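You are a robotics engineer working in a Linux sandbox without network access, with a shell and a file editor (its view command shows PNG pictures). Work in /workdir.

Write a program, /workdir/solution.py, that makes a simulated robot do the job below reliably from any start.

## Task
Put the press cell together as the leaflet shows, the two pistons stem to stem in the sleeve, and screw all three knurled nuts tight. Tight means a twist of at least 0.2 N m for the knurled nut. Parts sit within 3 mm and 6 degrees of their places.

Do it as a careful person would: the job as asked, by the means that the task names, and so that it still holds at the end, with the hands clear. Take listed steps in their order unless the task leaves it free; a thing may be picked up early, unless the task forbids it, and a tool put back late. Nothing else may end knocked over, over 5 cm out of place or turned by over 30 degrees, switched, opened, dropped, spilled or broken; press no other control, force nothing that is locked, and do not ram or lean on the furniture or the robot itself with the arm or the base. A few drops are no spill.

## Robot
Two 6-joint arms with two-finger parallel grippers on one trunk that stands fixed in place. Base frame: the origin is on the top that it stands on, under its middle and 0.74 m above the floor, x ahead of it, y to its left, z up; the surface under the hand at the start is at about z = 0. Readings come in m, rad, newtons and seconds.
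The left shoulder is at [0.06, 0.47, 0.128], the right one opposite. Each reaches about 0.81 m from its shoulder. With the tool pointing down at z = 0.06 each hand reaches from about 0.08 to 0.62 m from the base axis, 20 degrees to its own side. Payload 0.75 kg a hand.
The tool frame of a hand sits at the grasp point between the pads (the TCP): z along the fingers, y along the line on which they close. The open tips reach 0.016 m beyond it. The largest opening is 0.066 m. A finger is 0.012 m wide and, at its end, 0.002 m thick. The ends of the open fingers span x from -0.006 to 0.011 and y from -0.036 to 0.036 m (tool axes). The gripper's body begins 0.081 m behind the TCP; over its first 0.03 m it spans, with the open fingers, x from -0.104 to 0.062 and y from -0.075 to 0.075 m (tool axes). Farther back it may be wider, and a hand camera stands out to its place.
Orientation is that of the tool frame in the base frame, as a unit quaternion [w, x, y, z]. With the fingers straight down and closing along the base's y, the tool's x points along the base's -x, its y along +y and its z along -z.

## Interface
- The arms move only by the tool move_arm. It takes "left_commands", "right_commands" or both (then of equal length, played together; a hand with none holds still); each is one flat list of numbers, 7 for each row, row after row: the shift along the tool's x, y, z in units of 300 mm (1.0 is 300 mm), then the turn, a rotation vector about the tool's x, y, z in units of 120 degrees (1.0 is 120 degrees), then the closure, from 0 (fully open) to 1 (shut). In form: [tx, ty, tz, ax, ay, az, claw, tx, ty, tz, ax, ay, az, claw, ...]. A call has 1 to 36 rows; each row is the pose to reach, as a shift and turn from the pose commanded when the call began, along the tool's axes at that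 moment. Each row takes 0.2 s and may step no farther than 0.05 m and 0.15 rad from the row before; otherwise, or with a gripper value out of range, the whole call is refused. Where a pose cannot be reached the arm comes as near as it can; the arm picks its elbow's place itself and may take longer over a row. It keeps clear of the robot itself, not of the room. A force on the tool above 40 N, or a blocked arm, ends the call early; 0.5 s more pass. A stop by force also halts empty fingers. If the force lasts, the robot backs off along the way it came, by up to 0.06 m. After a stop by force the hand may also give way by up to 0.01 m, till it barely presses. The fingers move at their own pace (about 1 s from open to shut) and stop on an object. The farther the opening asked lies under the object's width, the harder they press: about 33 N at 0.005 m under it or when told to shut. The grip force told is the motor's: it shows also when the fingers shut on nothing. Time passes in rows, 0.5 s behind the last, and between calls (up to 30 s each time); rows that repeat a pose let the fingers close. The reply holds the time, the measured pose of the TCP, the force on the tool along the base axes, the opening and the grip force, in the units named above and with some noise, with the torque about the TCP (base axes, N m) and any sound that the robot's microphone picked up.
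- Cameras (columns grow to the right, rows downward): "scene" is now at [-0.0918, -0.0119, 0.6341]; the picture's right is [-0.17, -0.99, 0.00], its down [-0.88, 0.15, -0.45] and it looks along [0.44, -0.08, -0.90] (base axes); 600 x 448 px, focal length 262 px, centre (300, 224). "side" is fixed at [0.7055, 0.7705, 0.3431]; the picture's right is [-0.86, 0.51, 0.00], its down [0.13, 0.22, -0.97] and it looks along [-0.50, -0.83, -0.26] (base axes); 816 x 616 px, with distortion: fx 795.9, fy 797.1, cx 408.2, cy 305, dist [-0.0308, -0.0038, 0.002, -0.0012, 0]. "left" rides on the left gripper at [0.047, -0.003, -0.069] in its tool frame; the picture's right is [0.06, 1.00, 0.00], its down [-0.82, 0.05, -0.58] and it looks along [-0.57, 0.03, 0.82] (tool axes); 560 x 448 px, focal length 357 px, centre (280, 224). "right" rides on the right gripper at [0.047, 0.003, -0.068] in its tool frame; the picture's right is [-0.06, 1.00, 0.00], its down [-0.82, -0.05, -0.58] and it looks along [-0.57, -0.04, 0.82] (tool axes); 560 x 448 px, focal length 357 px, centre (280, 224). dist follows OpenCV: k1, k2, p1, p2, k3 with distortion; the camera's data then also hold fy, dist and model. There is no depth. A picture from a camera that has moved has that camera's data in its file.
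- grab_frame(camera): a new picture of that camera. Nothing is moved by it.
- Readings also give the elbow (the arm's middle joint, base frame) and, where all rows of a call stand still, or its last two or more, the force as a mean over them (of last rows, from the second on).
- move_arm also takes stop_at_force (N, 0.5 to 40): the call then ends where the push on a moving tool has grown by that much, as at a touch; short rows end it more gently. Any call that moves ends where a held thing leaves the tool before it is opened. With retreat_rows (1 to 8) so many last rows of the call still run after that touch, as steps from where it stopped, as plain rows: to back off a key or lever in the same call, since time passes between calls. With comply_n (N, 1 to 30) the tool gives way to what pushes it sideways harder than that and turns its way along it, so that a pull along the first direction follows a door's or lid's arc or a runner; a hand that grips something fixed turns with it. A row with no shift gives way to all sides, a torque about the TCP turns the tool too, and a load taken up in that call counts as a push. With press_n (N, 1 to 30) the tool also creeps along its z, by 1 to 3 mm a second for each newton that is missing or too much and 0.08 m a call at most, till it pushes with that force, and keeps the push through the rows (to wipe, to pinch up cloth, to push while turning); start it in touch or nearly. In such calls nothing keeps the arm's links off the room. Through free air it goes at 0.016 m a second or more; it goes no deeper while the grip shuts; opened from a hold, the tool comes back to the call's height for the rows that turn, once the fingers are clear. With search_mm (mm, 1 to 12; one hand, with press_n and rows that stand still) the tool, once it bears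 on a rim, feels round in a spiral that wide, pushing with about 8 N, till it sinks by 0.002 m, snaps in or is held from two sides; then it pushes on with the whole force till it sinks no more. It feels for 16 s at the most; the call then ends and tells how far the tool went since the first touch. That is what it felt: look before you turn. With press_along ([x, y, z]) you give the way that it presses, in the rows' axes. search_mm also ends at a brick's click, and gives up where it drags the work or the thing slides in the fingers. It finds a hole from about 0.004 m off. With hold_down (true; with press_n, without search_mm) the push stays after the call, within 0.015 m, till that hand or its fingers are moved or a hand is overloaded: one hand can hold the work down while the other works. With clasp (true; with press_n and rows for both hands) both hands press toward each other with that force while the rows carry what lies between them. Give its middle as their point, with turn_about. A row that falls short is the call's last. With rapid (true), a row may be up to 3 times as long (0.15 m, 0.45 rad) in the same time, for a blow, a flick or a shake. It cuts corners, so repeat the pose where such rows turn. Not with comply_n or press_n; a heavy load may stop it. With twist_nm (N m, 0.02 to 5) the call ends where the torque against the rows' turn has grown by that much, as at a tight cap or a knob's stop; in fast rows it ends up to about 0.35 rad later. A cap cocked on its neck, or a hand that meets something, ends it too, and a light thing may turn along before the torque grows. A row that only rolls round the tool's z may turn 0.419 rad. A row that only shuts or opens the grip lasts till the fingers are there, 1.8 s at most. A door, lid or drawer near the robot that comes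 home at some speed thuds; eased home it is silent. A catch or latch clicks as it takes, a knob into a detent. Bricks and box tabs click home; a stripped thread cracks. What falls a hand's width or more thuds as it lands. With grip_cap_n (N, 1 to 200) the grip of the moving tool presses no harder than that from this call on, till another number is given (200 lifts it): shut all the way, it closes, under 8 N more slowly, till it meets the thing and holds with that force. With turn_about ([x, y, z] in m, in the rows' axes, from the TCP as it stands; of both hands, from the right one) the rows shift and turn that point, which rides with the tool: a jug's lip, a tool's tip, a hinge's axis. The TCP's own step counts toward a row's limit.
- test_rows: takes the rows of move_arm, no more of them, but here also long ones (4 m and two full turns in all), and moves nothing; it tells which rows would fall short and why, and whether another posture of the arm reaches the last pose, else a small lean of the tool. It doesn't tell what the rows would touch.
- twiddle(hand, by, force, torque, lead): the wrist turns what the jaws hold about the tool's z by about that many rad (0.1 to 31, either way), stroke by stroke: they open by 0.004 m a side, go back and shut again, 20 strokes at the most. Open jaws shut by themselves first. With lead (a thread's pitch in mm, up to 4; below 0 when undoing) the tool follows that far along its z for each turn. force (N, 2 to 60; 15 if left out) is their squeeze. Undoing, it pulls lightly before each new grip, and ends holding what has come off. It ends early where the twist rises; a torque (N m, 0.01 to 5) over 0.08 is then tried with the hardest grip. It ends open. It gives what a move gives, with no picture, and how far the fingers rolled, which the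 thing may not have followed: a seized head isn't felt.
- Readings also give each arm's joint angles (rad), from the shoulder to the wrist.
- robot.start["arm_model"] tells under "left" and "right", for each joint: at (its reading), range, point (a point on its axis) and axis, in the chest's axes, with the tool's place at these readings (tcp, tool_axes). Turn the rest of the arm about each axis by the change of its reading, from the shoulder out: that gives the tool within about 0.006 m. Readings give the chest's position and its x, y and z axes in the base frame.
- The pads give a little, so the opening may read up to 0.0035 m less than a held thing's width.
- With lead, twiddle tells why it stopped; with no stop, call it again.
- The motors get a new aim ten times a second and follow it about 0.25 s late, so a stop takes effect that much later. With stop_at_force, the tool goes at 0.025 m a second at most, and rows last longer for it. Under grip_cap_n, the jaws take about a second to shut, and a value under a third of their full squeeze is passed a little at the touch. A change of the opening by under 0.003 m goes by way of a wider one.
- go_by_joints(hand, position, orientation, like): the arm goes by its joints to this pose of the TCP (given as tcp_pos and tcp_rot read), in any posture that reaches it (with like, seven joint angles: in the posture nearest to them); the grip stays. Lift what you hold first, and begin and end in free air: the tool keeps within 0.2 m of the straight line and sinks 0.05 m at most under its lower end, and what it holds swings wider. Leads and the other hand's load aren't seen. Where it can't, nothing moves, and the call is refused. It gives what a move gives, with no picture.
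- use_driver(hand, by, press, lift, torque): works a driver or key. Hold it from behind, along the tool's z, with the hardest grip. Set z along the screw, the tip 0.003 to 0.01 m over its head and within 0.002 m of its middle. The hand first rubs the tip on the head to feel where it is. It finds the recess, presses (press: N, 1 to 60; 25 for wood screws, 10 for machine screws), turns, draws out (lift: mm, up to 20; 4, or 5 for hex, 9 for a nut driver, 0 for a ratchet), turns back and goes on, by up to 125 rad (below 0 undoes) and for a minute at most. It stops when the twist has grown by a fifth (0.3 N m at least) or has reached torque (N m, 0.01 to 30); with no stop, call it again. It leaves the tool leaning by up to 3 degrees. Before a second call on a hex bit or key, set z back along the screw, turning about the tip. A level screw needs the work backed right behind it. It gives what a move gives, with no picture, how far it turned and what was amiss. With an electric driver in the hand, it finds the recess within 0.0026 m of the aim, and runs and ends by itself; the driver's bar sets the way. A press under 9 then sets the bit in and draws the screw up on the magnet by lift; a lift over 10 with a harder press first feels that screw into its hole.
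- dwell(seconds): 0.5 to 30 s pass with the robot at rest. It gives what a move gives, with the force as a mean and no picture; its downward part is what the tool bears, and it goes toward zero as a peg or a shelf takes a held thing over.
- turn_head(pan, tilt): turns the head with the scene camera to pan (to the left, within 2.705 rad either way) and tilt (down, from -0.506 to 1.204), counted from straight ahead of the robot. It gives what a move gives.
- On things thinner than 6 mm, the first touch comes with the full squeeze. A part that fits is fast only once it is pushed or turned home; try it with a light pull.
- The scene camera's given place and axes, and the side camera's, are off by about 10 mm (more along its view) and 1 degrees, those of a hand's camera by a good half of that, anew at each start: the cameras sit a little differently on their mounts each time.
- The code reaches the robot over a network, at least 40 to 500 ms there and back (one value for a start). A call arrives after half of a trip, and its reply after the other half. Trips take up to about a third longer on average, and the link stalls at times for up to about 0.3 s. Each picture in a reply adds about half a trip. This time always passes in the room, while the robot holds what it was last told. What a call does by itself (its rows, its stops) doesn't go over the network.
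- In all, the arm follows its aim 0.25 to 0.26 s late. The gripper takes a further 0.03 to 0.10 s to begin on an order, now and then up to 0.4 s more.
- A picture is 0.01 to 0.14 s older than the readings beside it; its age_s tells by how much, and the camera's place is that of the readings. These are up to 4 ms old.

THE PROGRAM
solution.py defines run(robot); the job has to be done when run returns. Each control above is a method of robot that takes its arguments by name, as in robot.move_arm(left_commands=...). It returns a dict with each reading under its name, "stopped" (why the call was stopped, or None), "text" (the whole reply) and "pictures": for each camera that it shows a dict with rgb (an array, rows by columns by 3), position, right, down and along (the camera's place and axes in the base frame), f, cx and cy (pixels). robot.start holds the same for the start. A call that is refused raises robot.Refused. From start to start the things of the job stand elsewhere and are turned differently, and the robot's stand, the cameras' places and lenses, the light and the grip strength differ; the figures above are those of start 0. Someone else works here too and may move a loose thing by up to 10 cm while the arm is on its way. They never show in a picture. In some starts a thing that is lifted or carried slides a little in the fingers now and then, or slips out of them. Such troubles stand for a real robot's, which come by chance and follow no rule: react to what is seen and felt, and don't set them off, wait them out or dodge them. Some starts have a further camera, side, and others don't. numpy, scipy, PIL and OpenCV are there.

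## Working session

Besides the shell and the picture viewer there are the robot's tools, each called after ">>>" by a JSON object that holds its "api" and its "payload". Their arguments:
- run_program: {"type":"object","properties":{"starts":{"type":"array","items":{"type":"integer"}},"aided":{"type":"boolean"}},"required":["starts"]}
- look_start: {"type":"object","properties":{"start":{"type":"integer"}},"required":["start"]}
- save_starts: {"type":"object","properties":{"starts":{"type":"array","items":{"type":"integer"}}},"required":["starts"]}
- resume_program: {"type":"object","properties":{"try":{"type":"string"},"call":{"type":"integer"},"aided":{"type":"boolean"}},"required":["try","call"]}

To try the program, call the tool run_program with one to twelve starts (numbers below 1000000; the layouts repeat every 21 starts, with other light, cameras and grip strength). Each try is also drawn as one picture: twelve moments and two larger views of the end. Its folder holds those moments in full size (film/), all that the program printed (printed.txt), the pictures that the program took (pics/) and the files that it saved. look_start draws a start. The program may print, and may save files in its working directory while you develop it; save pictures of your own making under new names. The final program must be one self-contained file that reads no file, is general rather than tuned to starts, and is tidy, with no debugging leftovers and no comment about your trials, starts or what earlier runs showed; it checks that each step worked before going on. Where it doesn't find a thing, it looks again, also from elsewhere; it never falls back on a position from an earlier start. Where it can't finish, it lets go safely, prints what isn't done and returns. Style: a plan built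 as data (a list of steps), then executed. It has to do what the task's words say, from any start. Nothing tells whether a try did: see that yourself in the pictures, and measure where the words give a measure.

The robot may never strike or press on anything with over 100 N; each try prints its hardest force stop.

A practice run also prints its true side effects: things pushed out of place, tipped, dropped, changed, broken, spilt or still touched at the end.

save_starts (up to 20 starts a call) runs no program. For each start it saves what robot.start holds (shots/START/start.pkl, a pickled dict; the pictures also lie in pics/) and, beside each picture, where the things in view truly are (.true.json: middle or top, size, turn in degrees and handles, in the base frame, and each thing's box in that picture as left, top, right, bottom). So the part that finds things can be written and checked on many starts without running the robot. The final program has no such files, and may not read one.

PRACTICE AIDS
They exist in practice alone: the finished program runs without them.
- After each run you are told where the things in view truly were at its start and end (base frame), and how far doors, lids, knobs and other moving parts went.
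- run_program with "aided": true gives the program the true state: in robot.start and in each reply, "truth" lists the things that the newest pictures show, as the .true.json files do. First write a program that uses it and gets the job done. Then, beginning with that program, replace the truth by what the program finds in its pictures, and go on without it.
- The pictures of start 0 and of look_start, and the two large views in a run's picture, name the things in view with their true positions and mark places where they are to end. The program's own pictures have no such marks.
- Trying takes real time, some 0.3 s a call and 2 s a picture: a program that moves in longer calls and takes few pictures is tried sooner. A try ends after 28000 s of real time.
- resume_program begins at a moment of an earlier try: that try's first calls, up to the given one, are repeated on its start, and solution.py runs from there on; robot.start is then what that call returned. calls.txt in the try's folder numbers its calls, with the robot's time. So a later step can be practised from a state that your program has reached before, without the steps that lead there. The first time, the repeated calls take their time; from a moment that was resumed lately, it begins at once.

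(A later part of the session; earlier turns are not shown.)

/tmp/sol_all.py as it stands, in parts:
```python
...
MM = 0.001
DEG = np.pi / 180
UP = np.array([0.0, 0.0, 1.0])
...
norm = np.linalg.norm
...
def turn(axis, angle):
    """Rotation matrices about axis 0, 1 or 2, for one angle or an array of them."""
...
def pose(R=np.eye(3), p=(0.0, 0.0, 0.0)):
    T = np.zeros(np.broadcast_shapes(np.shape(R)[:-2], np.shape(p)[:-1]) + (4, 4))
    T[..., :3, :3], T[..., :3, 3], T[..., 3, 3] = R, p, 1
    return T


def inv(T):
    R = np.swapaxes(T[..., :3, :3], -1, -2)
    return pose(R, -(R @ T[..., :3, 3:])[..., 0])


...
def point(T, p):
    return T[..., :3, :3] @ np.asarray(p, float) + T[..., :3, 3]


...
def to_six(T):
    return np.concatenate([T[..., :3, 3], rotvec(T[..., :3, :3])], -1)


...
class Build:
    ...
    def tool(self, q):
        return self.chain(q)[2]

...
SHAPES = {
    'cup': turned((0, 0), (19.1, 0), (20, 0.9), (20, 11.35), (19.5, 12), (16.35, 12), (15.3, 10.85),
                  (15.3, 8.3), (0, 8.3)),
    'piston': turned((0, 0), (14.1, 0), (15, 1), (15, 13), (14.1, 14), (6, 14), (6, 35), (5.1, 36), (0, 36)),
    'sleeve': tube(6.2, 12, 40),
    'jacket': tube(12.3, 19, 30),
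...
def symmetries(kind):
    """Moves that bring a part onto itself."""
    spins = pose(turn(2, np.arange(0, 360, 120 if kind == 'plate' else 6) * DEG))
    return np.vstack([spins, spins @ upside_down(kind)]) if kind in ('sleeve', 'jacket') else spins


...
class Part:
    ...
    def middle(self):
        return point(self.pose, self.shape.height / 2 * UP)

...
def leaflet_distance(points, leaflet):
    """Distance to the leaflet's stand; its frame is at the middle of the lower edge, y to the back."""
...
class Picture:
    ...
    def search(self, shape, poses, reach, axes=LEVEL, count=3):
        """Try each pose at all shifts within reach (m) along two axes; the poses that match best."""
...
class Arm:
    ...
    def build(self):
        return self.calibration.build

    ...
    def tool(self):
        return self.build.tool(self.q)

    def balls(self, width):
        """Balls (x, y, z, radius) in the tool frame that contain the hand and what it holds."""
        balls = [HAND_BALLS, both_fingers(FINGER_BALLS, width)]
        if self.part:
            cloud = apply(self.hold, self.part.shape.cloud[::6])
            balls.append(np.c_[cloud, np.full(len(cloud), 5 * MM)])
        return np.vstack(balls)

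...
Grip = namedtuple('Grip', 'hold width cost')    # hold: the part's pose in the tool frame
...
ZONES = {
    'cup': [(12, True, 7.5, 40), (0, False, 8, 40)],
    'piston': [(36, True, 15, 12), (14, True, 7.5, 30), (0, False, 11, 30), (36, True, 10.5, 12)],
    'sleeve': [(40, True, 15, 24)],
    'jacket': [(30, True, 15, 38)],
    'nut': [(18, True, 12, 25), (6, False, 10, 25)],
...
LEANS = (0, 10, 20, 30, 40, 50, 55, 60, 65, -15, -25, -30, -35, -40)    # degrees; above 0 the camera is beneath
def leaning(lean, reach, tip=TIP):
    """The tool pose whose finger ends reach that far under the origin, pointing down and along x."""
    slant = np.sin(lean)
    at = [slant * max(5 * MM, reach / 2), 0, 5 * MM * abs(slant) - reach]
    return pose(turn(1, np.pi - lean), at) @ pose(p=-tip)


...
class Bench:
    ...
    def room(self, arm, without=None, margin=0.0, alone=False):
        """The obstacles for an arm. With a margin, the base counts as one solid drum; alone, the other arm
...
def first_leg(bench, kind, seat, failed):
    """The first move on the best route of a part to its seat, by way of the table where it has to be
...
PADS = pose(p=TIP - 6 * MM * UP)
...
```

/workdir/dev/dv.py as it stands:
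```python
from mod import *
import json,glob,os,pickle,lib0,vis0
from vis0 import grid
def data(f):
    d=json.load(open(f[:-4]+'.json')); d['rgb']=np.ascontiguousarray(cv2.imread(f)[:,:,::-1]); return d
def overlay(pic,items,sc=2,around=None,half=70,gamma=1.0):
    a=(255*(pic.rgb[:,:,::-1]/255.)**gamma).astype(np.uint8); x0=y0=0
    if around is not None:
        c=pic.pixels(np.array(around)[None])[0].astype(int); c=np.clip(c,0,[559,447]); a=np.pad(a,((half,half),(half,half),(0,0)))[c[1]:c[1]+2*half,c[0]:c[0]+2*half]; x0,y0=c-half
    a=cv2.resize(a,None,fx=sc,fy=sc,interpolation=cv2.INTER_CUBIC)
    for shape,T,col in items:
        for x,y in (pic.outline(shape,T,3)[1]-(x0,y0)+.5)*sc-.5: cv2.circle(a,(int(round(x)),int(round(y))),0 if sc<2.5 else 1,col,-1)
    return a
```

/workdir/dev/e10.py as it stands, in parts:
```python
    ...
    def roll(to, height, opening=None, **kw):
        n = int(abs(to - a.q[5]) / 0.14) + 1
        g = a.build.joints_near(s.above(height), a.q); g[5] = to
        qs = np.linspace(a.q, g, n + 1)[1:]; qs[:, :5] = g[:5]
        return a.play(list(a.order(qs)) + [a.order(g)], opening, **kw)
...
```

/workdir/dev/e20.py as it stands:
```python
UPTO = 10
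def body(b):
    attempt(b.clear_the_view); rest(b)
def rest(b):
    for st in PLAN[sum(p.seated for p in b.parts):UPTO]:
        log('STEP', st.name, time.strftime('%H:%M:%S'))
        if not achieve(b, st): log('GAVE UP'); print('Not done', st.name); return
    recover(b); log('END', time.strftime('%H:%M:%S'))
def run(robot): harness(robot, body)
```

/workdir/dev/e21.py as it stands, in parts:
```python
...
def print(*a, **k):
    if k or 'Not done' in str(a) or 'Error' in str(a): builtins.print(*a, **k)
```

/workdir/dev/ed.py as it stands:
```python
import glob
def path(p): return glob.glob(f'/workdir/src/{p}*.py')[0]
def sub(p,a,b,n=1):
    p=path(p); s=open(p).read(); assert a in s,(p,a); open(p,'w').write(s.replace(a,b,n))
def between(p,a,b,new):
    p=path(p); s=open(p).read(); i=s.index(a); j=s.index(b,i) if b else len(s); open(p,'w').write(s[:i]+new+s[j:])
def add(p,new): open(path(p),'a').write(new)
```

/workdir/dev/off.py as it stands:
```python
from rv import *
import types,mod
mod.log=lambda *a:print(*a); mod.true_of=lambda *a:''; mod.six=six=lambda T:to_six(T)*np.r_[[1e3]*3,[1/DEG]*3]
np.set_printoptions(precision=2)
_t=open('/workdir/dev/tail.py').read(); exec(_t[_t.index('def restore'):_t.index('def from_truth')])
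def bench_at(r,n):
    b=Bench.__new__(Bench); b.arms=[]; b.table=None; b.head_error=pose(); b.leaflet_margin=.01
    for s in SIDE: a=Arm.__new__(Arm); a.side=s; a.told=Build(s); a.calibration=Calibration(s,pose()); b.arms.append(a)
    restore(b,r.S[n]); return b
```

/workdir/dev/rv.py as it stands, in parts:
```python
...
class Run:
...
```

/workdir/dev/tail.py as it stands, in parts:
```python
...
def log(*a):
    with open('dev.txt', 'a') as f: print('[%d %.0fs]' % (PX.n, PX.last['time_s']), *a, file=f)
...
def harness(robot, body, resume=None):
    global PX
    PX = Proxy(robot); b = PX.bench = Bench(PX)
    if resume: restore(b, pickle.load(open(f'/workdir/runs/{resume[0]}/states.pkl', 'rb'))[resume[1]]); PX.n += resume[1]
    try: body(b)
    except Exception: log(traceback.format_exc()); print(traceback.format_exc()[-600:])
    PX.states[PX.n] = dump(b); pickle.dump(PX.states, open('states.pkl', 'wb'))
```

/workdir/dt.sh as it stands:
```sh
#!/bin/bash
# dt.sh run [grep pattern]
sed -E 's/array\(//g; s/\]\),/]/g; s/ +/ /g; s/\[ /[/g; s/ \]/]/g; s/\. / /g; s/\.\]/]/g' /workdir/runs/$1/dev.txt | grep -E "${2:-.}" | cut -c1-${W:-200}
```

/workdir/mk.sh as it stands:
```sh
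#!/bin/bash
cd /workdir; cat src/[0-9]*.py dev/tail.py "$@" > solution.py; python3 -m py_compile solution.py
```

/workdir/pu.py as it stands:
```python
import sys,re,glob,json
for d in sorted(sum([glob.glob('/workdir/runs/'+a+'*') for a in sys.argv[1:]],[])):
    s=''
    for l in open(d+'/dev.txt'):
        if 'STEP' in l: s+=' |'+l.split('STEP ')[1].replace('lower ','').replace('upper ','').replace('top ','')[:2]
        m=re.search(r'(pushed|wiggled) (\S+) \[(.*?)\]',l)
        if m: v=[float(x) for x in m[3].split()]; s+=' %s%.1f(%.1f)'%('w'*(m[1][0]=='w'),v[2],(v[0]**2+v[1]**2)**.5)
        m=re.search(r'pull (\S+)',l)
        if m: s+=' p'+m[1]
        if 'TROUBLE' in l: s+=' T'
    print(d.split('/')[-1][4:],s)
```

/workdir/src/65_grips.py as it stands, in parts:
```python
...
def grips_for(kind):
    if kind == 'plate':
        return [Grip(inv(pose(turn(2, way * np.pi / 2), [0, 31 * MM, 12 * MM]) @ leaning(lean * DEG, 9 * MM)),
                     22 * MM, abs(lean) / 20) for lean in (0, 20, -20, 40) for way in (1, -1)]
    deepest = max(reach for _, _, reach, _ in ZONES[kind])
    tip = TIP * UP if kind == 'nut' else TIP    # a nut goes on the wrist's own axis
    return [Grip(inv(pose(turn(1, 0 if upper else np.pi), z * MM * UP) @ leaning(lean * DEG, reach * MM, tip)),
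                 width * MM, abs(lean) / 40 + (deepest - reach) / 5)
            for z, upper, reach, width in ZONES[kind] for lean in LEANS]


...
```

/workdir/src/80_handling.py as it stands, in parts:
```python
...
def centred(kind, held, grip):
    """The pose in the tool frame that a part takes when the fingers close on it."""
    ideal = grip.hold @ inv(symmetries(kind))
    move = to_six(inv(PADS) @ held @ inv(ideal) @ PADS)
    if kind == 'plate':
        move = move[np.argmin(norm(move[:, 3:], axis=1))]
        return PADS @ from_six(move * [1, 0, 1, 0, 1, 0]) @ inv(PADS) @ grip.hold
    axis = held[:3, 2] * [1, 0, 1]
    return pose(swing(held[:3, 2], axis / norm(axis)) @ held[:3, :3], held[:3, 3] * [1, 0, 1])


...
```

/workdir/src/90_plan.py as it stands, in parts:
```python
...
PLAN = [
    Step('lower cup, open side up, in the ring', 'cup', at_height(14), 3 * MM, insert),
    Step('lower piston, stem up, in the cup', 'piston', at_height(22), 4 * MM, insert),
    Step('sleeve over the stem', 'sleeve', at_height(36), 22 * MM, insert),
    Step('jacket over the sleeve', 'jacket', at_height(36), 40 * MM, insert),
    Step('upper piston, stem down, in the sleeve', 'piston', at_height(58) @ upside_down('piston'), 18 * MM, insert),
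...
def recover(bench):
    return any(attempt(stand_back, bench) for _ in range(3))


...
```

>>> {"api": "run_program", "payload": {"starts": [63,64], "aided": true}}

```text
start 63: the program ran to its end; ended at 1629 s after 691 calls; force stops 0; side effects: none; picture: runs/033_start63/film.png
truly, at the start (base frame, m): press cell base middle [0.256, -0.127, 0.062], turned 60.0 degrees; insulating cup middle [0.11, 0.005, 0.006], turned 88.0 degrees; cell piston middle [0.042, -0.23, 0.018], turned 99.0 degrees; pellet sleeve middle [-0.005, -0.292, 0.02], turned -13.0 degrees; steel jacket middle [0.304, -0.26, 0.015], turned -162.0 degrees; cell piston middle [0.385, 0.025, 0.018], turned 40.0 degrees; insulating cup middle [0.284, 0.0, 0.006], turned 117.0 degrees; three-armed top plate middle [0.147, 0.224, 0.006], turned -88.0 degrees; knurled nut middle [0.325, 0.151, 0.009], turned 78.0 degrees; knurled nut middle [0.04, 0.075, 0.009], turned 115.0 degrees; knurled nut middle [0.219, 0.363, 0.009], turned -88.0 degrees
truly, at the end (base frame, m): press cell base middle [0.252, -0.125, 0.062], turned 54.0 degrees; insulating cup middle [0.252, -0.124, 0.02], turned 76.0 degrees; cell piston middle [0.253, -0.124, 0.076], turned -11.0 degrees; pellet sleeve middle [0.253, -0.124, 0.056], turned -100.0 degrees; steel jacket middle [0.253, -0.124, 0.051], turned -102.0 degrees; cell piston middle [0.253, -0.124, 0.04], turned 62.0 degrees; insulating cup middle [0.253, -0.124, 0.096], turned 100.0 degrees; three-armed top plate middle [0.251, -0.134, 0.108], turned 174.0 degrees; knurled nut middle [0.247, -0.168, 0.123], turned -177.0 degrees; knurled nut middle [0.292, -0.107, 0.123], turned -114.0 degrees; knurled nut middle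 [0.216, -0.099, 0.123], turned 38.0 degrees

start 64: the program ran to its end; ended at 1275 s after 523 calls; force stops 0; side effects: none; picture: runs/033_start64/film.png
truly, at the start (base frame, m): press cell base middle [0.066, -0.228, 0.062], turned 172.0 degrees; insulating cup middle [-0.043, -0.096, 0.006], turned 26.0 degrees; cell piston middle [0.196, -0.031, 0.018], turned 10.0 degrees; pellet sleeve middle [0.058, 0.131, 0.02], turned -142.0 degrees; steel jacket middle [0.181, 0.119, 0.015], turned -87.0 degrees; cell piston middle [0.134, -0.133, 0.018], turned -109.0 degrees; insulating cup middle [0.297, -0.062, 0.006], turned -81.0 degrees; three-armed top plate middle [0.38, -0.138, 0.006], turned -154.0 degrees; knurled nut middle [0.486, -0.059, 0.009], turned 136.0 degrees; knurled nut middle [0.215, -0.163, 0.009], turned 165.0 degrees; knurled nut middle [0.364, -0.361, 0.009], turned 13.0 degrees; leaflet middle [0.384, 0.194, 0.133], turned -39.0 degrees
truly, at the end (base frame, m): press cell base middle [0.065, -0.232, 0.062], turned 171.0 degrees; insulating cup middle [0.065, -0.231, 0.02], turned -153.0 degrees; cell piston middle [0.065, -0.231, 0.076], turned 8.0 degrees; pellet sleeve middle [0.065, -0.231, 0.056], turned 127.0 degrees; steel jacket middle [0.065, -0.231, 0.051], turned 146.0 degrees; cell piston middle [0.065, -0.231, 0.04], turned -45.0 degrees; insulating cup middle [0.065, -0.231, 0.096], turned 1.0 degrees; three-armed top plate middle [0.074, -0.228, 0.108], turned -69.0 degrees; knurled nut middle [0.313, 0.111, 0.013], turned 30.0 degrees; knurled nut middle [0.03, -0.204, 0.123], turned -12.0 degrees; knurled nut middle [0.057, -0.275, 0.123], turned -134.0 degrees; leaflet middle [0.384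, 0.194, 0.133], turned -39.0 degrees
Not done nut 3 screwed tight
```

```bash
cd /workdir && for s in 63 64; do W=175 ./dt.sh 033_start$s . | awk '/INJECT/{f=1} f' | grep -E "INJECT|TROUBLE|found|leg|GAVE" | grep -v "TROUBLE x" | sed "s/\['carry.*//" | awk '!s[substr($0,index($0,"]"))]++' | grep -B0 -A3 -E "INJECT" | grep -v '^--'; echo; done
```

```text
[159 428s] INJECT piston 3 15 [112.2 -166.5 147.3] from base 153
[166 441s] found piston [74 -199.2 17.9] tilt 0 pis1:0.83/74 ([70., -200., 18] 0, 86.0)
[166 441s] leg piston [387.3 27.8 17.9] right grip 3 20 cost 3.0 5.5 0.0 None
[192 497s] leg sleeve [-0.4 -292.2 20.2] right grip 0 -15 cost 2.2 2.9 0.0 None
[263 655s] INJECT piston 16 26 [321.5 82.9 465.9] from base 217
[270 669s] found piston [573.6 -227 11.6] tilt 112 pis-0:0.82/56 pis-0:0.83/54 pis-0:0.83/53 pis-0:0.60/30 ([569., -230., 12] 112, -67.0)
[270 669s] leg piston [573.6 -227 11.6] right grip 2 -15 cost 3.5 2.9 0.0 None
[296 726s] leg cup [287 2.4 6.4] right grip 1 -15 cost 3.3 2.9 0.0 None

[126 333s] INJECT sleeve 23 40 [55.5 -81.5 244.4] from base 146
[133 348s] found sleeve [118.2 27.5 20.2] tilt 0 sle1:0.80/73 ([119., 27., 20] 0, -27.0)
[133 348s] leg sleeve [118.2 27.5 20.2] right grip 0 -30 cost 2.8 2.9 0.0 None
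[157 410s] leg jacket [180.5 118.9 15] right grip 0 -15 cost 2.8 3.0 0.0 None
[200 516s] INJECT piston 4 22 [210.4 -74 113.3] from base 211
[207 531s] found piston [213.4 -114.9 12.2] tilt 112 pis-0:0.60/37 pis-0:0.57/33 ([214., -115., 12] 112, 18.0)
[207 531s] leg piston [213.4 -114.9 12.2] right grip 2 30 cost 3.1 3.1 0.0 None
[233 591s] leg cup [296.9 -62.4 6] right grip 1 -15 cost 3.3 2.8 0.0 None
[272 676s] INJECT plate 4 18 [205.8 -128.9 140.9] from base 172
[279 689s] found plate [291.6 -109.9 6.2] tilt 0 pla1:0.78/201 ([300., -116., 6] 0, -129.0)
[279 689s] leg plate [291.6 -109.9 6.2] right grip 0 0 cost 3.3 2.6 0.0 None
[304 739s] leg nut [363.7 -362.1 9.1] right grip 0 0 cost 2.4 19.4 0.0 None
[501 1202s] INJECT nut 14 20 [93.8 -218.5 170.7] from base 32
[508 1217s] found nut [312.6 110.8 12.4] tilt 90 nut0:0.74/30 nut0:0.74/30 nut0:0.62/26 nut-0:0.58/19 ([313., 111., 13] 90, 30.0)
[508 1217s] TROUBLE no arm can bring a nut to its seat 
[523 1274s] GAVE UP
```

```bash
cd /workdir/dev && cat > n64.py <<'E'
from off import *
r=Run('033_start64'); b=bench_at(r,523); p=[p for p in b.parts if not p.seated][0]
L=inv(b.leaflet)@p.pose; print('mid',point(inv(b.leaflet),p.middle)*1e3,'axis',L[:3,2],b.leaflet_margin, leaflet_distance(p.middle[None],b.leaflet))
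E
python3 n64.py; RAW=1 SC=1.2 python3 rv.py 033_start64 508
```

```text
mid [ -3.29 -21.72  12.36] axis [-0.93  0.36  0.  ] 0.01 [0.02]
```

View /workdir/v/a.png

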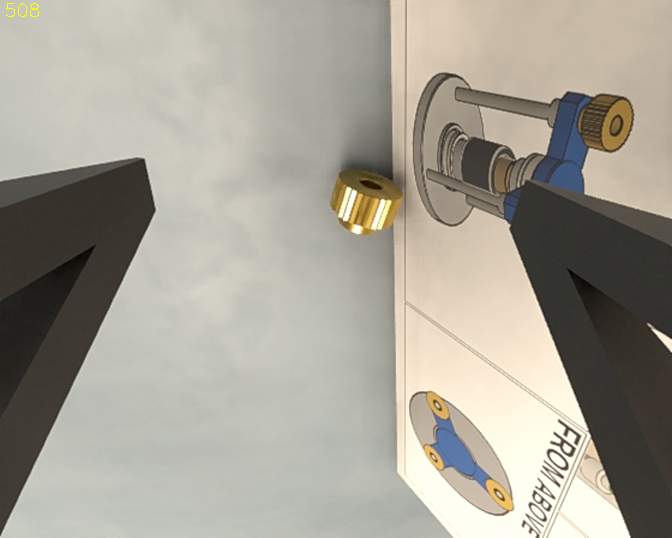

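```bash
cd /workdir/dev && python3 - <<'E'
from ed import *
sub('65','''    return [Grip(inv(pose(turn(1, 0 if upper else np.pi), z * MM * UP) @ leaning(lean * DEG, reach * MM, tip)),
                 width * MM, abs(lean) / 40 + (deepest - reach) / 5)
            for z, upper, reach, width in ZONES[kind] for lean in LEANS]
''','''    grips = [Grip(inv(pose(turn(1, 0 if upper else np.pi), z * MM * UP) @ leaning(lean * DEG, reach * MM, tip)),
                  width * MM, abs(lean) / 40 + (deepest - reach) / 5)
             for z, upper, reach, width in ZONES[kind] for lean in LEANS]
    if kind != 'piston':                        # lying against something, it can still be taken by its two ends
        shape = SHAPES[kind]
        flank = pose(np.roll(np.eye(3), 1, 0), [shape.radius, 0, shape.height / 2])
        grips += [Grip(inv(flank @ pose(turn(2, way)) @ leaning(0.0, 11 * MM)), shape.height, 2.0)
                  for way in (0, np.pi)]
    return grips
''')
sub('80','''    ideal = grip.hold @ inv(symmetries(kind))
    move = to_six(inv(PADS) @ held @ inv(ideal) @ PADS)
    if kind == 'plate':
        move = move[np.argmin(norm(move[:, 3:], axis=1))]
''','''    if kind == 'plate' or abs(grip.hold[1, 2]) > 0.9:           # held by flat faces
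        moves = to_six(inv(PADS) @ held @ symmetries(kind) @ inv(grip.hold) @ PADS)
        move = moves[np.argmin(norm(moves[:, 3:], axis=1))]
''')
E
cd ..; ./mk.sh dev/e21.py; cd dev; cat >> n64.py <<'E'
leg=first_leg(b,'nut',PLAN[-1].seat,[])
H=[]
for d in sorted(glob.glob('/workdir/runs/03[01]_*')):
    r=Run(os.path.basename(d))
    for n,l in r.L.items():
        if 'bring' in l['by'] and 'bring' not in r.L[n-1]['by']:
            m=n
            while 'bring' in r.L[m+1]['by']: m+=1
            b=bench_at(r,n-1); a=[a for a in b.arms if a.part][0]; g=r.S[m]['arms'][a.side=='right']['q']
            way=b.room(a,margin=.002).way(a.q,g,a.balls(a.width))
            if way is None: continue
            z=np.concatenate([a.build.tool(np.linspace(u,v,15))[:,2,3] for u,v in zip(way,way[1:])]); H.append((a.part.kind,z.max(),len(way)))
for k in SHAPES: print(k,np.percentile([h[1] for h in H if h[0]==k],[25,50,75,90,100]))
E
timeout 500 python3 n64.py
```

```text
mid [ -3.29 -21.72  12.36] axis [-0.93  0.36  0.  ] 0.01 [0.02]
leg nut [312.63 110.82  12.36] right grip 2 0 cost 3.6 3.1 78.4 (array([ 322.91, -308.52,   12.8 ]), array([-0.32,  0.95,  0.  ]))
cup [0.2  0.21 0.23 0.28 0.46]
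piston [0.21 0.23 0.25 0.28 0.39]
sleeve [0.21 0.23 0.25 0.26 0.27]
jacket [0.21 0.22 0.23 0.24 0.26]
nut [0.18 0.2  0.21 0.22 0.28]
plate [0.21 0.22 0.24 0.27 0.49]
```

```bash
cd /workdir && cat > res.sh <<'E'
#!/bin/bash
# res.sh run call [upto]
cd /workdir; (cat dev/e20.py; echo "UPTO = ${3:-10}"; echo "def run(robot): harness(robot, lambda b: (recover(b) if ${4:-0} else 0, rest(b)), ('$1', $2))") > dev/e22.py; ./mk.sh dev/e22.py
E
chmod +x res.sh; ./res.sh 033_start64 508; sed -n '506,510p' runs/033_start64/calls.txt | cut -c1-100
```

```text
506 1211.5 s grab_frame
507 1216.9 s move_arm
508 1217.3 s grab_frame
509 1228.0 s move_arm
510 1229.5 s turn_head
```

>>> {"api": "resume_program", "payload": {"try": "033_start64", "call": 508, "aided": true}}

```text
start 64: the program ran to its end; ended at 1520 s after 127 calls; force stops 0; side effects: none; picture: runs/034_start64/film.png
truly, at the start (base frame, m): press cell base middle [0.066, -0.228, 0.062], turned 172.0 degrees; insulating cup middle [-0.043, -0.096, 0.006], turned 26.0 degrees; cell piston middle [0.196, -0.031, 0.018], turned 10.0 degrees; pellet sleeve middle [0.058, 0.131, 0.02], turned -142.0 degrees; steel jacket middle [0.181, 0.119, 0.015], turned -87.0 degrees; cell piston middle [0.134, -0.133, 0.018], turned -109.0 degrees; insulating cup middle [0.297, -0.062, 0.006], turned -81.0 degrees; three-armed top plate middle [0.38, -0.138, 0.006], turned -154.0 degrees; knurled nut middle [0.486, -0.059, 0.009], turned 136.0 degrees; knurled nut middle [0.215, -0.163, 0.009], turned 165.0 degrees; knurled nut middle [0.364, -0.361, 0.009], turned 13.0 degrees; leaflet middle [0.384, 0.194, 0.133], turned -39.0 degrees
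truly, at the end (base frame, m): press cell base middle [0.066, -0.232, 0.062], turned 170.0 degrees; insulating cup middle [0.066, -0.231, 0.02], turned -153.0 degrees; cell piston middle [0.066, -0.231, 0.076], turned 8.0 degrees; pellet sleeve middle [0.066, -0.231, 0.056], turned 127.0 degrees; steel jacket middle [0.066, -0.231, 0.051], turned 146.0 degrees; cell piston middle [0.066, -0.231, 0.04], turned -45.0 degrees; insulating cup middle [0.066, -0.231, 0.096], turned 1.0 degrees; three-armed top plate middle [0.075, -0.228, 0.108], turned -70.0 degrees; knurled nut middle [0.107, -0.216, 0.123], turned -56.0 degrees; knurled nut middle [0.032, -0.204, 0.123], turned -12.0 degrees; knurled nut middle [0.058, -0.275, 0.123], turned -135.0 degrees; leaflet middle [0.384, 0.194, 0.133], turned -39.0 degrees
```

```bash
cd /workdir && W=150 ./dt.sh 034_start64 'leg|TROUBLE|left at' | head -12; ./mk.sh dev/e21.py; rm -rf /tmp/src_035; cp -r src /tmp/src_035
```

```text
[510 1217s] leg nut [312.6 110.8 12.4] right grip 2 0 cost 3.6 3.1 78.4 ([322.9, -308.5, 12.8] [-0.3, 0.9, 0]))
[531 1268s] left at [319.1 -301 12.8] ([320., -300., 13] 90, 19.0)
[533 1271s] left at [319.1 -301 12.8] ([320., -300., 13] 90, 19.0)
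[533 1271s] leg nut [319.1 -301 12.8] right grip 0 -40 cost 4.3 2.7 46.6 ([300., -180., 0] [0., 0., 1]))
[553 1316s] left at [299.4 -180.4 9] ([300., -180., 9] 0, 132.0)
[555 1319s] left at [299.4 -180.4 9] ([300., -180., 9] 0, 132.0)
[555 1319s] leg nut [299.4 -180.4 9] right grip 0 0 cost 2.5 19.1 0.0 None
```

>>> {"api": "run_program", "payload": {"starts": [65,66,68,69,70,75,78,79,80,81], "aided": true}}

```text
start 65: the program ran to its end; ended at 1376 s after 657 calls; force stops 0; side effects: none; picture: runs/035_start65/film.png
truly, at the start (base frame, m): press cell base middle [0.162, -0.064, 0.062], turned 117.0 degrees; insulating cup middle [0.402, 0.13, 0.006], turned 133.0 degrees; cell piston middle [0.341, 0.305, 0.018], turned 127.0 degrees; pellet sleeve middle [0.451, 0.026, 0.02], turned 15.0 degrees; steel jacket middle [0.219, 0.166, 0.015], turned -112.0 degrees; cell piston middle [0.391, -0.413, 0.018], turned 152.0 degrees; insulating cup middle [0.236, -0.251, 0.006], turned -127.0 degrees; three-armed top plate middle [0.349, -0.544, 0.006], turned 176.0 degrees; knurled nut middle [0.343, -0.149, 0.009], turned 118.0 degrees; knurled nut middle [0.199, -0.412, 0.009], turned 124.0 degrees; knurled nut middle [0.41, -0.309, 0.009], turned 46.0 degrees; leaflet middle [0.606, -0.158, 0.133], turned -86.0 degrees
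truly, at the end (base frame, m): press cell base middle [0.159, -0.068, 0.062], turned 114.0 degrees; insulating cup middle [0.159, -0.068, 0.02], turned 151.0 degrees; cell piston middle [0.159, -0.069, 0.076], turned 157.0 degrees; pellet sleeve middle [0.159, -0.068, 0.056], turned -29.0 degrees; steel jacket middle [0.159, -0.068, 0.051], turned -114.0 degrees; cell piston middle [0.159, -0.068, 0.04], turned -137.0 degrees; insulating cup middle [0.159, -0.069, 0.096], turned -68.0 degrees; three-armed top plate middle [0.168, -0.073, 0.108], turned -126.0 degrees; knurled nut middle [0.164, -0.024, 0.123], turned -68.0 degrees; knurled nut middle [0.195, -0.093, 0.123], turned -78.0 degrees; knurled nut middle [0.119, -0.085, 0.123], turned -115.0 degrees

start 66: the program ran to its end; ended at 940 s after 324 calls; force stops 0; side effects: none; picture: runs/035_start66/film.png
truly, at the start (base frame, m): press cell base middle [0.269, -0.036, 0.062], turned -57.0 degrees; insulating cup middle [0.231, 0.08, 0.006], turned 35.0 degrees; cell piston middle [0.074, -0.061, 0.018], turned 171.0 degrees; pellet sleeve middle [0.132, 0.107, 0.02], turned -4.0 degrees; steel jacket middle [0.112, 0.269, 0.015], turned -6.0 degrees; cell piston middle [0.436, -0.277, 0.018], turned -89.0 degrees; insulating cup middle [0.346, -0.136, 0.006], turned -53.0 degrees; three-armed top plate middle [0.181, -0.255, 0.006], turned -47.0 degrees; knurled nut middle [0.284, -0.342, 0.009], turned 114.0 degrees; knurled nut middle [0.464, -0.088, 0.009], turned -31.0 degrees; knurled nut middle [0.251, -0.178, 0.009], turned -164.0 degrees; leaflet middle [0.503, 0.101, 0.133], turned -48.0 degrees
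truly, at the end (base frame, m): press cell base middle [0.269, -0.036, 0.062], turned -57.0 degrees; insulating cup middle [0.285, 0.009, 0.02], turned 70.0 degrees; cell piston middle [0.074, -0.061, 0.018], turned 171.0 degrees; pellet sleeve middle [0.132, 0.107, 0.02], turned -4.0 degrees; steel jacket middle [0.112, 0.269, 0.015], turned -6.0 degrees; cell piston middle [0.269, -0.037, 0.032], turned -88.0 degrees; insulating cup middle [0.346, -0.136, 0.006], turned -53.0 degrees; three-armed top plate middle [0.181, -0.255, 0.006], turned -47.0 degrees; knurled nut middle [0.284, -0.342, 0.009], turned 114.0 degrees; knurled nut middle [0.464, -0.088, 0.009], turned -31.0 degrees; knurled nut middle [0.251, -0.178, 0.009], turned -164.0 degrees
Not done lower piston, stem up, in the cup

start 68: the program ran to its end; ended at 959 s after 362 calls; force stops 0; side effects: none; picture: runs/035_start68/film.png
truly, at the start (base frame, m): press cell base middle [0.078, -0.113, 0.062], turned -110.0 degrees; insulating cup middle [0.202, -0.184, 0.006], turned 34.0 degrees; cell piston middle [0.212, -0.08, 0.018], turned -91.0 degrees; pellet sleeve middle [0.112, 0.1, 0.02], turned 145.0 degrees; steel jacket middle [0.245, 0.23, 0.015], turned 25.0 degrees; cell piston middle [0.56, -0.339, 0.018], turned -46.0 degrees; insulating cup middle [0.334, -0.25, 0.006], turned -44.0 degrees; three-armed top plate middle [0.407, -0.184, 0.006], turned 55.0 degrees; knurled nut middle [0.274, -0.425, 0.009], turned -114.0 degrees; knurled nut middle [0.447, -0.349, 0.009], turned 21.0 degrees; knurled nut middle [0.354, -0.436, 0.009], turned -129.0 degrees; leaflet middle [0.481, 0.05, 0.133], turned -55.0 degrees
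truly, at the end (base frame, m): press cell base middle [0.078, -0.113, 0.062], turned -110.0 degrees; insulating cup middle [0.078, -0.113, 0.02], turned 144.0 degrees; cell piston middle [0.178, -0.105, 0.015], turned -161.0 degrees; pellet sleeve middle [0.077, -0.113, 0.056], turned 126.0 degrees; steel jacket middle [0.123, -0.068, 0.024], turned -14.0 degrees; cell piston middle [0.078, -0.113, 0.04], turned 102.0 degrees; insulating cup middle [0.334, -0.25, 0.006], turned -44.0 degrees; three-armed top plate middle [0.407, -0.184, 0.006], turned 55.0 degrees; knurled nut middle [0.274, -0.425, 0.009], turned -114.0 degrees; knurled nut middle [0.447, -0.349, 0.009], turned 21.0 degrees; knurled nut middle [0.354, -0.436, 0.009], turned -129.0 degrees
Not done jacket over the sleeve

start 69: the program ran to its end; ended at 1483 s after 717 calls; force stops 0; side effects: none; picture: runs/035_start69/film.png
truly, at the start (base frame, m): press cell base middle [0.236, -0.376, 0.062], turned 100.0 degrees; insulating cup middle [0.268, 0.123, 0.006], turned 23.0 degrees; cell piston middle [0.169, -0.075, 0.018], turned -55.0 degrees; pellet sleeve middle [0.16, -0.235, 0.02], turned 78.0 degrees; steel jacket middle [0.186, -0.01, 0.015], turned -157.0 degrees; cell piston middle [0.278, -0.1, 0.018], turned -31.0 degrees; insulating cup middle [0.405, -0.195, 0.006], turned -30.0 degrees; three-armed top plate middle [0.573, -0.342, 0.006], turned 22.0 degrees; knurled nut middle [0.377, -0.103, 0.009], turned 137.0 degrees; knurled nut middle [0.402, -0.42, 0.009], turned -125.0 degrees; knurled nut middle [0.361, -0.477, 0.009], turned -1.0 degrees
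truly, at the end (base frame, m): press cell base middle [0.233, -0.377, 0.062], turned 100.0 degrees; insulating cup middle [0.233, -0.378, 0.02], turned 109.0 degrees; cell piston middle [0.232, -0.379, 0.076], turned 13.0 degrees; pellet sleeve middle [0.232, -0.378, 0.056], turned 93.0 degrees; steel jacket middle [0.232, -0.378, 0.051], turned -125.0 degrees; cell piston middle [0.233, -0.378, 0.04], turned -80.0 degrees; insulating cup middle [0.232, -0.378, 0.096], turned 7.0 degrees; three-armed top plate middle [0.222, -0.379, 0.108], turned 100.0 degrees; knurled nut middle [0.248, -0.336, 0.123], turned 99.0 degrees; knurled nut middle [0.189, -0.385, 0.123], turned 48.0 degrees; knurled nut middle [0.261, -0.411, 0.123], turned 56.0 degrees

start 70: the program ran to its end; ended at 1487 s after 711 calls; force stops 0; side effects: none; picture: runs/035_start70/film.png
truly, at the start (base frame, m): press cell base middle [0.27, -0.044, 0.062], turned -77.0 degrees; insulating cup middle [0.171, 0.199, 0.006], turned 61.0 degrees; cell piston middle [0.116, -0.131, 0.018], turned -36.0 degrees; pellet sleeve middle [0.103, -0.03, 0.02], turned 162.0 degrees; steel jacket middle [0.124, 0.038, 0.015], turned -70.0 degrees; cell piston middle [0.437, -0.131, 0.018], turned -154.0 degrees; insulating cup middle [0.202, -0.153, 0.006], turned -49.0 degrees; three-armed top plate middle [0.19, -0.297, 0.006], turned 160.0 degrees; knurled nut middle [0.366, -0.174, 0.009], turned 55.0 degrees; knurled nut middle [0.358, -0.296, 0.009], turned -95.0 degrees; knurled nut middle [0.479, -0.327, 0.009], turned -163.0 degrees; leaflet middle [0.463, 0.057, 0.133], turned -41.0 degrees
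truly, at the end (base frame, m): press cell base middle [0.269, -0.045, 0.062], turned -81.0 degrees; insulating cup middle [0.269, -0.045, 0.02], turned -153.0 degrees; cell piston middle [0.269, -0.044, 0.04], turned -102.0 degrees; pellet sleeve middle [0.269, -0.044, 0.056], turned 105.0 degrees; steel jacket middle [0.269, -0.044, 0.051], turned 142.0 degrees; cell piston middle [0.269, -0.043, 0.076], turned 13.0 degrees; insulating cup middle [0.27, -0.043, 0.096], turned 156.0 degrees; three-armed top plate middle [0.266, -0.054, 0.108], turned 159.0 degrees; knurled nut middle [0.253, -0.086, 0.123], turned -142.0 degrees; knurled nut middle [0.241, -0.01, 0.123], turned 70.0 degrees; knurled nut middle [0.312, -0.038, 0.123], turned -163.0 degrees

start 75: the program ran to its end; ended at 663 s after 279 calls; force stops 0; side effects: none; picture: runs/035_start75/film.png
truly, at the start (base frame, m): press cell base middle [0.382, 0.048, 0.062], turned -89.0 degrees; insulating cup middle [0.128, 0.001, 0.006], turned -180.0 degrees; cell piston middle [0.225, -0.063, 0.018], turned 178.0 degrees; pellet sleeve middle [0.401, -0.14, 0.02], turned 64.0 degrees; steel jacket middle [0.152, 0.058, 0.015], turned -89.0 degrees; cell piston middle [0.037, -0.323, 0.018], turned -120.0 degrees; insulating cup middle [0.233, -0.354, 0.006], turned -124.0 degrees; three-armed top plate middle [0.209, -0.596, 0.006], turned -149.0 degrees; knurled nut middle [0.299, -0.277, 0.009], turned 141.0 degrees; knurled nut middle [0.41, -0.375, 0.009], turned 178.0 degrees; knurled nut middle [0.089, -0.204, 0.009], turned 156.0 degrees; leaflet middle [0.552, -0.147, 0.133], turned -89.0 degrees
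truly, at the end (base frame, m): press cell base middle [0.382, 0.048, 0.062], turned -89.0 degrees; insulating cup middle [0.265, 0.078, 0.006], turned 167.0 degrees; cell piston middle [0.306, 0.014, 0.012], turned -156.0 degrees; pellet sleeve middle [0.382, 0.048, 0.056], turned 78.0 degrees; steel jacket middle [0.382, 0.048, 0.051], turned -70.0 degrees; cell piston middle [0.382, 0.048, 0.04], turned 37.0 degrees; insulating cup middle [0.382, 0.048, 0.02], turned 47.0 degrees; three-armed top plate middle [0.209, -0.596, 0.006], turned -149.0 degrees; knurled nut middle [0.299, -0.277, 0.009], turned 141.0 degrees; knurled nut middle [0.41, -0.375, 0.009], turned 178.0 degrees; knurled nut middle [0.089, -0.204, 0.009], turned 156.0 degrees
Not done upper piston, stem down, in the sleeve

start 78: the program ran to its end; ended at 828 s after 341 calls; force stops 0; side effects: none; picture: runs/035_start78/film.png
truly, at the start (base frame, m): press cell base middle [0.276, 0.013, 0.062], turned -8.0 degrees; insulating cup middle [-0.026, -0.142, 0.006], turned -2.0 degrees; cell piston middle [0.108, -0.016, 0.018], turned 140.0 degrees; pellet sleeve middle [0.048, -0.323, 0.02], turned 177.0 degrees; steel jacket middle [0.132, -0.318, 0.015], turned 71.0 degrees; cell piston middle [0.083, -0.077, 0.018], turned -93.0 degrees; insulating cup middle [0.069, 0.121, 0.006], turned 119.0 degrees; three-armed top plate middle [0.189, -0.167, 0.006], turned -127.0 degrees; knurled nut middle [0.212, 0.337, 0.009], turned -47.0 degrees; knurled nut middle [0.104, 0.229, 0.009], turned -120.0 degrees; knurled nut middle [0.046, 0.265, 0.009], turned -178.0 degrees
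truly, at the end (base frame, m): press cell base middle [0.276, 0.013, 0.062], turned -8.0 degrees; insulating cup middle [0.276, 0.012, 0.02], turned 36.0 degrees; cell piston middle [0.276, 0.012, 0.04], turned -79.0 degrees; pellet sleeve middle [0.276, 0.011, 0.056], turned 146.0 degrees; steel jacket middle [0.287, 0.036, 0.055], turned -10.0 degrees; cell piston middle [0.13, -0.05, 0.012], turned 94.0 degrees; insulating cup middle [0.069, 0.121, 0.006], turned 119.0 degrees; three-armed top plate middle [0.189, -0.167, 0.006], turned -127.0 degrees; knurled nut middle [0.212, 0.337, 0.009], turned -47.0 degrees; knurled nut middle [0.104, 0.229, 0.009], turned -120.0 degrees; knurled nut middle [0.046, 0.265, 0.009], turned -178.0 degrees
Not done jacket over the sleeve

start 79: the program ran to its end; ended at 1396 s after 707 calls; force stops 0; side effects: ssc piston1 was dropped, not set down; ssc jacket was dropped, not set down; ssc spider was dropped, not set down; picture: runs/035_start79/film.png
truly, at the start (base frame, m): press cell base middle [0.2, -0.106, 0.062], turned 160.0 degrees; insulating cup middle [0.244, 0.028, 0.006], turned -71.0 degrees; cell piston middle [0.19, 0.203, 0.018], turned 31.0 degrees; pellet sleeve middle [0.161, 0.005, 0.02], turned -86.0 degrees; steel jacket middle [0.121, 0.251, 0.015], turned 163.0 degrees; cell piston middle [0.171, -0.348, 0.018], turned 109.0 degrees; insulating cup middle [0.328, -0.192, 0.006], turned -29.0 degrees; three-armed top plate middle [0.435, -0.309, 0.006], turned 52.0 degrees; knurled nut middle [0.414, -0.151, 0.009], turned -89.0 degrees; knurled nut middle [0.216, -0.316, 0.009], turned 144.0 degrees; knurled nut middle [0.549, -0.366, 0.009], turned -49.0 degrees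; leaflet middle [0.46, 0.117, 0.133], turned -45.0 degrees
truly, at the end (base frame, m): press cell base middle [0.199, -0.109, 0.062], turned 160.0 degrees; insulating cup middle [0.199, -0.109, 0.02], turned -122.0 degrees; cell piston middle [0.199, -0.109, 0.04], turned 46.0 degrees; pellet sleeve middle [0.199, -0.109, 0.056], turned -91.0 degrees; steel jacket middle [0.199, -0.109, 0.051], turned 76.0 degrees; cell piston middle [0.199, -0.109, 0.076], turned -61.0 degrees; insulating cup middle [0.2, -0.109, 0.096], turned 49.0 degrees; three-armed top plate middle [0.209, -0.107, 0.108], turned 100.0 degrees; knurled nut middle [0.242, -0.101, 0.123], turned -174.0 degrees; knurled nut middle [0.171, -0.075, 0.123], turned -34.0 degrees; knurled nut middle [0.184, -0.15, 0.123], turned 161.0 degrees

start 80: the program ran to its end; ended at 1521 s after 813 calls; force stops 0; side effects: none; picture: runs/035_start80/film.png
truly, at the start (base frame, m): press cell base middle [0.096, -0.139, 0.062], turned 89.0 degrees; insulating cup middle [0.145, -0.357, 0.006], turned 114.0 degrees; cell piston middle [0.121, -0.265, 0.018], turned -59.0 degrees; pellet sleeve middle [-0.023, -0.252, 0.02], turned 79.0 degrees; steel jacket middle [0.259, -0.189, 0.015], turned -129.0 degrees; cell piston middle [0.175, 0.159, 0.018], turned -151.0 degrees; insulating cup middle [0.302, -0.113, 0.006], turned 108.0 degrees; three-armed top plate middle [0.328, 0.148, 0.006], turned 168.0 degrees; knurled nut middle [0.16, 0.282, 0.009], turned 179.0 degrees; knurled nut middle [0.193, -0.074, 0.009], turned -165.0 degrees; knurled nut middle [0.38, -0.063, 0.009], turned -16.0 degrees
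truly, at the end (base frame, m): press cell base middle [0.095, -0.142, 0.062], turned 88.0 degrees; insulating cup middle [0.095, -0.142, 0.02], turned 26.0 degrees; cell piston middle [0.095, -0.142, 0.04], turned -90.0 degrees; pellet sleeve middle [0.095, -0.143, 0.056], turned 55.0 degrees; steel jacket middle [0.096, -0.143, 0.051], turned -53.0 degrees; cell piston middle [0.095, -0.143, 0.076], turned -36.0 degrees; insulating cup middle [0.096, -0.143, 0.096], turned 104.0 degrees; three-armed top plate middle [0.1, -0.151, 0.108], turned -151.0 degrees; knurled nut middle [0.118, -0.105, 0.123], turned 111.0 degrees; knurled nut middle [0.116, -0.181, 0.123], turned 4.0 degrees; knurled nut middle [0.051, -0.141, 0.123], turned 164.0 degrees

start 81: the program ran to its end; ended at 3704 s after 1128 calls; force stops 0; side effects: none; picture: runs/035_start81/film.png
truly, at the start (base frame, m): press cell base middle [0.088, -0.093, 0.062], turned 150.0 degrees; insulating cup middle [0.33, -0.103, 0.006], turned -47.0 degrees; cell piston middle [0.303, -0.031, 0.018], turned -49.0 degrees; pellet sleeve middle [0.098, 0.066, 0.02], turned -136.0 degrees; steel jacket middle [0.217, 0.045, 0.015], turned 149.0 degrees; cell piston middle [0.356, -0.466, 0.018], turned 156.0 degrees; insulating cup middle [0.152, -0.195, 0.006], turned -33.0 degrees; three-armed top plate middle [0.608, -0.27, 0.006], turned -145.0 degrees; knurled nut middle [0.199, -0.042, 0.009], turned 105.0 degrees; knurled nut middle [0.428, -0.239, 0.009], turned 90.0 degrees; knurled nut middle [0.357, -0.196, 0.009], turned -132.0 degrees; leaflet middle [0.427, 0.118, 0.133], turned -39.0 degrees
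truly, at the end (base frame, m): press cell base middle [0.088, -0.093, 0.062], turned 150.0 degrees; insulating cup middle [0.088, -0.092, 0.02], turned -8.0 degrees; cell piston middle [0.088, -0.092, 0.076], turned 152.0 degrees; pellet sleeve middle [0.088, -0.092, 0.056], turned -114.0 degrees; steel jacket middle [0.088, -0.092, 0.051], turned -178.0 degrees; cell piston middle [0.088, -0.092, 0.04], turned 151.0 degrees; insulating cup middle [0.088, -0.092, 0.096], turned -57.0 degrees; three-armed top plate middle [0.239, -0.016, 0.013], turned -86.0 degrees; knurled nut middle [0.198, -0.053, 0.009], turned 121.0 degrees; knurled nut middle [0.428, -0.239, 0.009], turned 90.0 degrees; knurled nut middle [0.357, -0.196, 0.009], turned -132.0 degrees; leaflet middle [0.427, 0.118, 0.133], turned -39.0 degrees
Not done top plate over the three posts
```

```bash
cd /workdir && cat > inj.py <<'E'
import re,sys,glob
for d in sorted(glob.glob(f'/workdir/runs/{sys.argv[1]}*')):
    o=[];on=False
    for l in open(d+'/dev.txt'):
        n=l.split()[0][1:]
        if m:=re.search(r'INJECT (\w+) (\d+) (\d+) \[(.*?)\] from base (\d+)',l): o.append('\n  %s %s z%.0f d%s:'%(n,m[1],float(m[4].split()[2]),m[5])); on=True
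        elif on and (m:=re.search(r'found (\w+) .* tilt (\d+) .*\), (\d+),',l)): o.append('F(%s %s/%s)'%(m[1][:3],m[2],m[3]))
        elif (m:=re.search(r'TROUBLE (.*?) \[',l)) and m[1]!='x':
            t=m[1].replace('the ','')[:38]
            if not o or t not in o[-1]: o.append('%s"%s"'%(n,t))
        elif 'GAVE' in l: o.append('GAVE UP')
    print(d[-7:],' '.join(o))
E
python3 inj.py 035
```

```text
start65 
  177 jacket z139 d173: F(jac 0/0) F(pis 0/0) 209"piston is not where it was seen last" 
  281 cup z150 d116: F(cup 180/180)
start66 
  95 cup z204 d33: 250"piston sits askew or too high" 314"no arm can bring a piston to its seat" GAVE UP
start68 
  111 piston z197 d78: F(pis 112/112) 
  158 sleeve z135 d157: F(sle 90/90) 
  229 jacket z224 d105: F(pis 90/90) F(cup 90/0) F(cup 180/180) F(cup 90/0) F(cup 180/180) 347"jacket sits askew or too high" 350"no arm can bring a jacket to its seat" GAVE UP
start69 
  107 piston z205 d101: F(pis 112/112) 
  148 sleeve z202 d40: F(sle 0/0) 
  195 jacket z182 d15: F(jac 0/180) 
  265 cup z190 d45: F(cup 180/180) 
  308 plate z156 d184: F(pla 0/0) 424"nut is not where it was seen last" F(nut 0/0) 
  489 nut z153 d168: F(nut 90/90) 
  590 nut z120 d166: F(nut 180/180)
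start70 
  94 cup z247 d87: F(cup 0/0) 
  218 piston z115 d168: F(pis 0/0) 
  296 cup z132 d141: F(cup 180/180) 336"right arm was stopped in row 6 (right " F(pla 0/0) 
  357 plate z186 d37: F(pla 0/0) 
  574 nut z112 d267: F(nut 180/180)
start75 
  93 cup z211 d63: F(cup 180/180) 
  162 piston z173 d106: F(pis 112/112) 
  257 piston z134 d122: F(pis 112/112) 264"no arm can bring a piston to its seat" GAVE UP
start78 
  120 piston z171 d122: F(pis 112/112) 
  162 sleeve z159 d270: F(sle 0/180) 
  208 jacket z206 d17: 326"jacket sits askew or too high" 329"no arm can bring a jacket to its seat" GAVE UP
start79 
  85 cup z178 d32: F(cup 90/90) 
  135 piston z205 d76: F(pis 112/112) 
  204 jacket z203 d101: F(jac 0/0) 
  252 piston z211 d11: F(pis 112/0) 
  321 plate z174 d42: F(pla 0/180) 454"right arm was stopped in row 9 (right " F(nut 180/180) 
  565 nut z146 d295: F(nut 90/90)
start80 
  109 piston z210 d60: F(pis 0/0) 
  155 sleeve z179 d96: F(sle 90/90) 
  227 jacket z195 d99: F(jac 0/0) 
  277 piston z96 d216: F(pis 112/112) 
  326 cup z166 d101: F(cup 180/180) 
  372 plate z189 d98: F(nut 90/90) F(pla 0/0) 
  516 nut z128 d235: F(nut 180/180) 535"right arm was stopped in row 6 (right " F(nut 90/90) 
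  675 nut z128 d185: F(nut 180/180)
start81 
  174 piston z174 d341: F(pis 0/0) 234"cup is not where it was seen last" F(cup 180/180) 
  274 plate z188 d67: F(cup 90/0) 398"plate is not to be seen in its seat" GAVE UP
```

```bash
cd /workdir && python3 pu.py 035 | grep -E "79|69" | cut -c1-240; cat > /tmp/snd.py <<'E'
import json,sys,glob
for d in ('79','69','80'):
    L=[json.loads(l) for l in open(f'/workdir/runs/035_start{d}/log.jsonl')]
    o=[]
    for l in L:
        s=[(k,v) for k,v in l.items() if 'sound' in k or 'heard' in k or 'micro' in k]
        if s: o.append('%d %s %s'%(l['n'],l['by'][-4],str(s[0][1])[:40]))
    print(d,o)
E
python3 /tmp/snd.py; cat runs/035_start79/printed.txt | tail -3
```

```text
start69  |cu 0.2(0.3) |pi T -0.4(3.1) |sl T 13.6(0.8) -0.6(1.3) |ja T 30.8(1.4) -1.0(1.6) |pi 9.4(0.5) -0.4(1.5) |cu T -1.2(0.7) |pl T 12.4(0.4) 1.0(0.1) |nu 5.6(1.4) p1.9 |nu T T 7.0(0.8) p1.8 |nu T 6.2(0.4) p1.5
start79  |cu T 1.1(1.6) |pi T -0.8(0.4) |sl 13.5(0.8) -0.3(0.2) |ja T 30.2(0.7) -0.5(0.9) |pi T 9.1(0.5) -0.4(0.8) |cu -0.5(1.2) |pl T 12.7(1.5) 1.4(0.2) |nu 6.5(1.3) p1.8 |nu T 6.6(0.6) p0.6 |nu T 6.7(0.5) p1.5
79 ['84 follow thud', '134 follow thud', '251 follow thud', '564 follow thud']
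69 ['106 follow thud', '147 follow thud', '194 follow thud', '264 follow thud', '307 follow thud', '488 follow thud']
80 ['108 follow thud', '154 follow thud', '226 follow thud', '371 follow thud', '515 follow thud', '674 follow thud']
```

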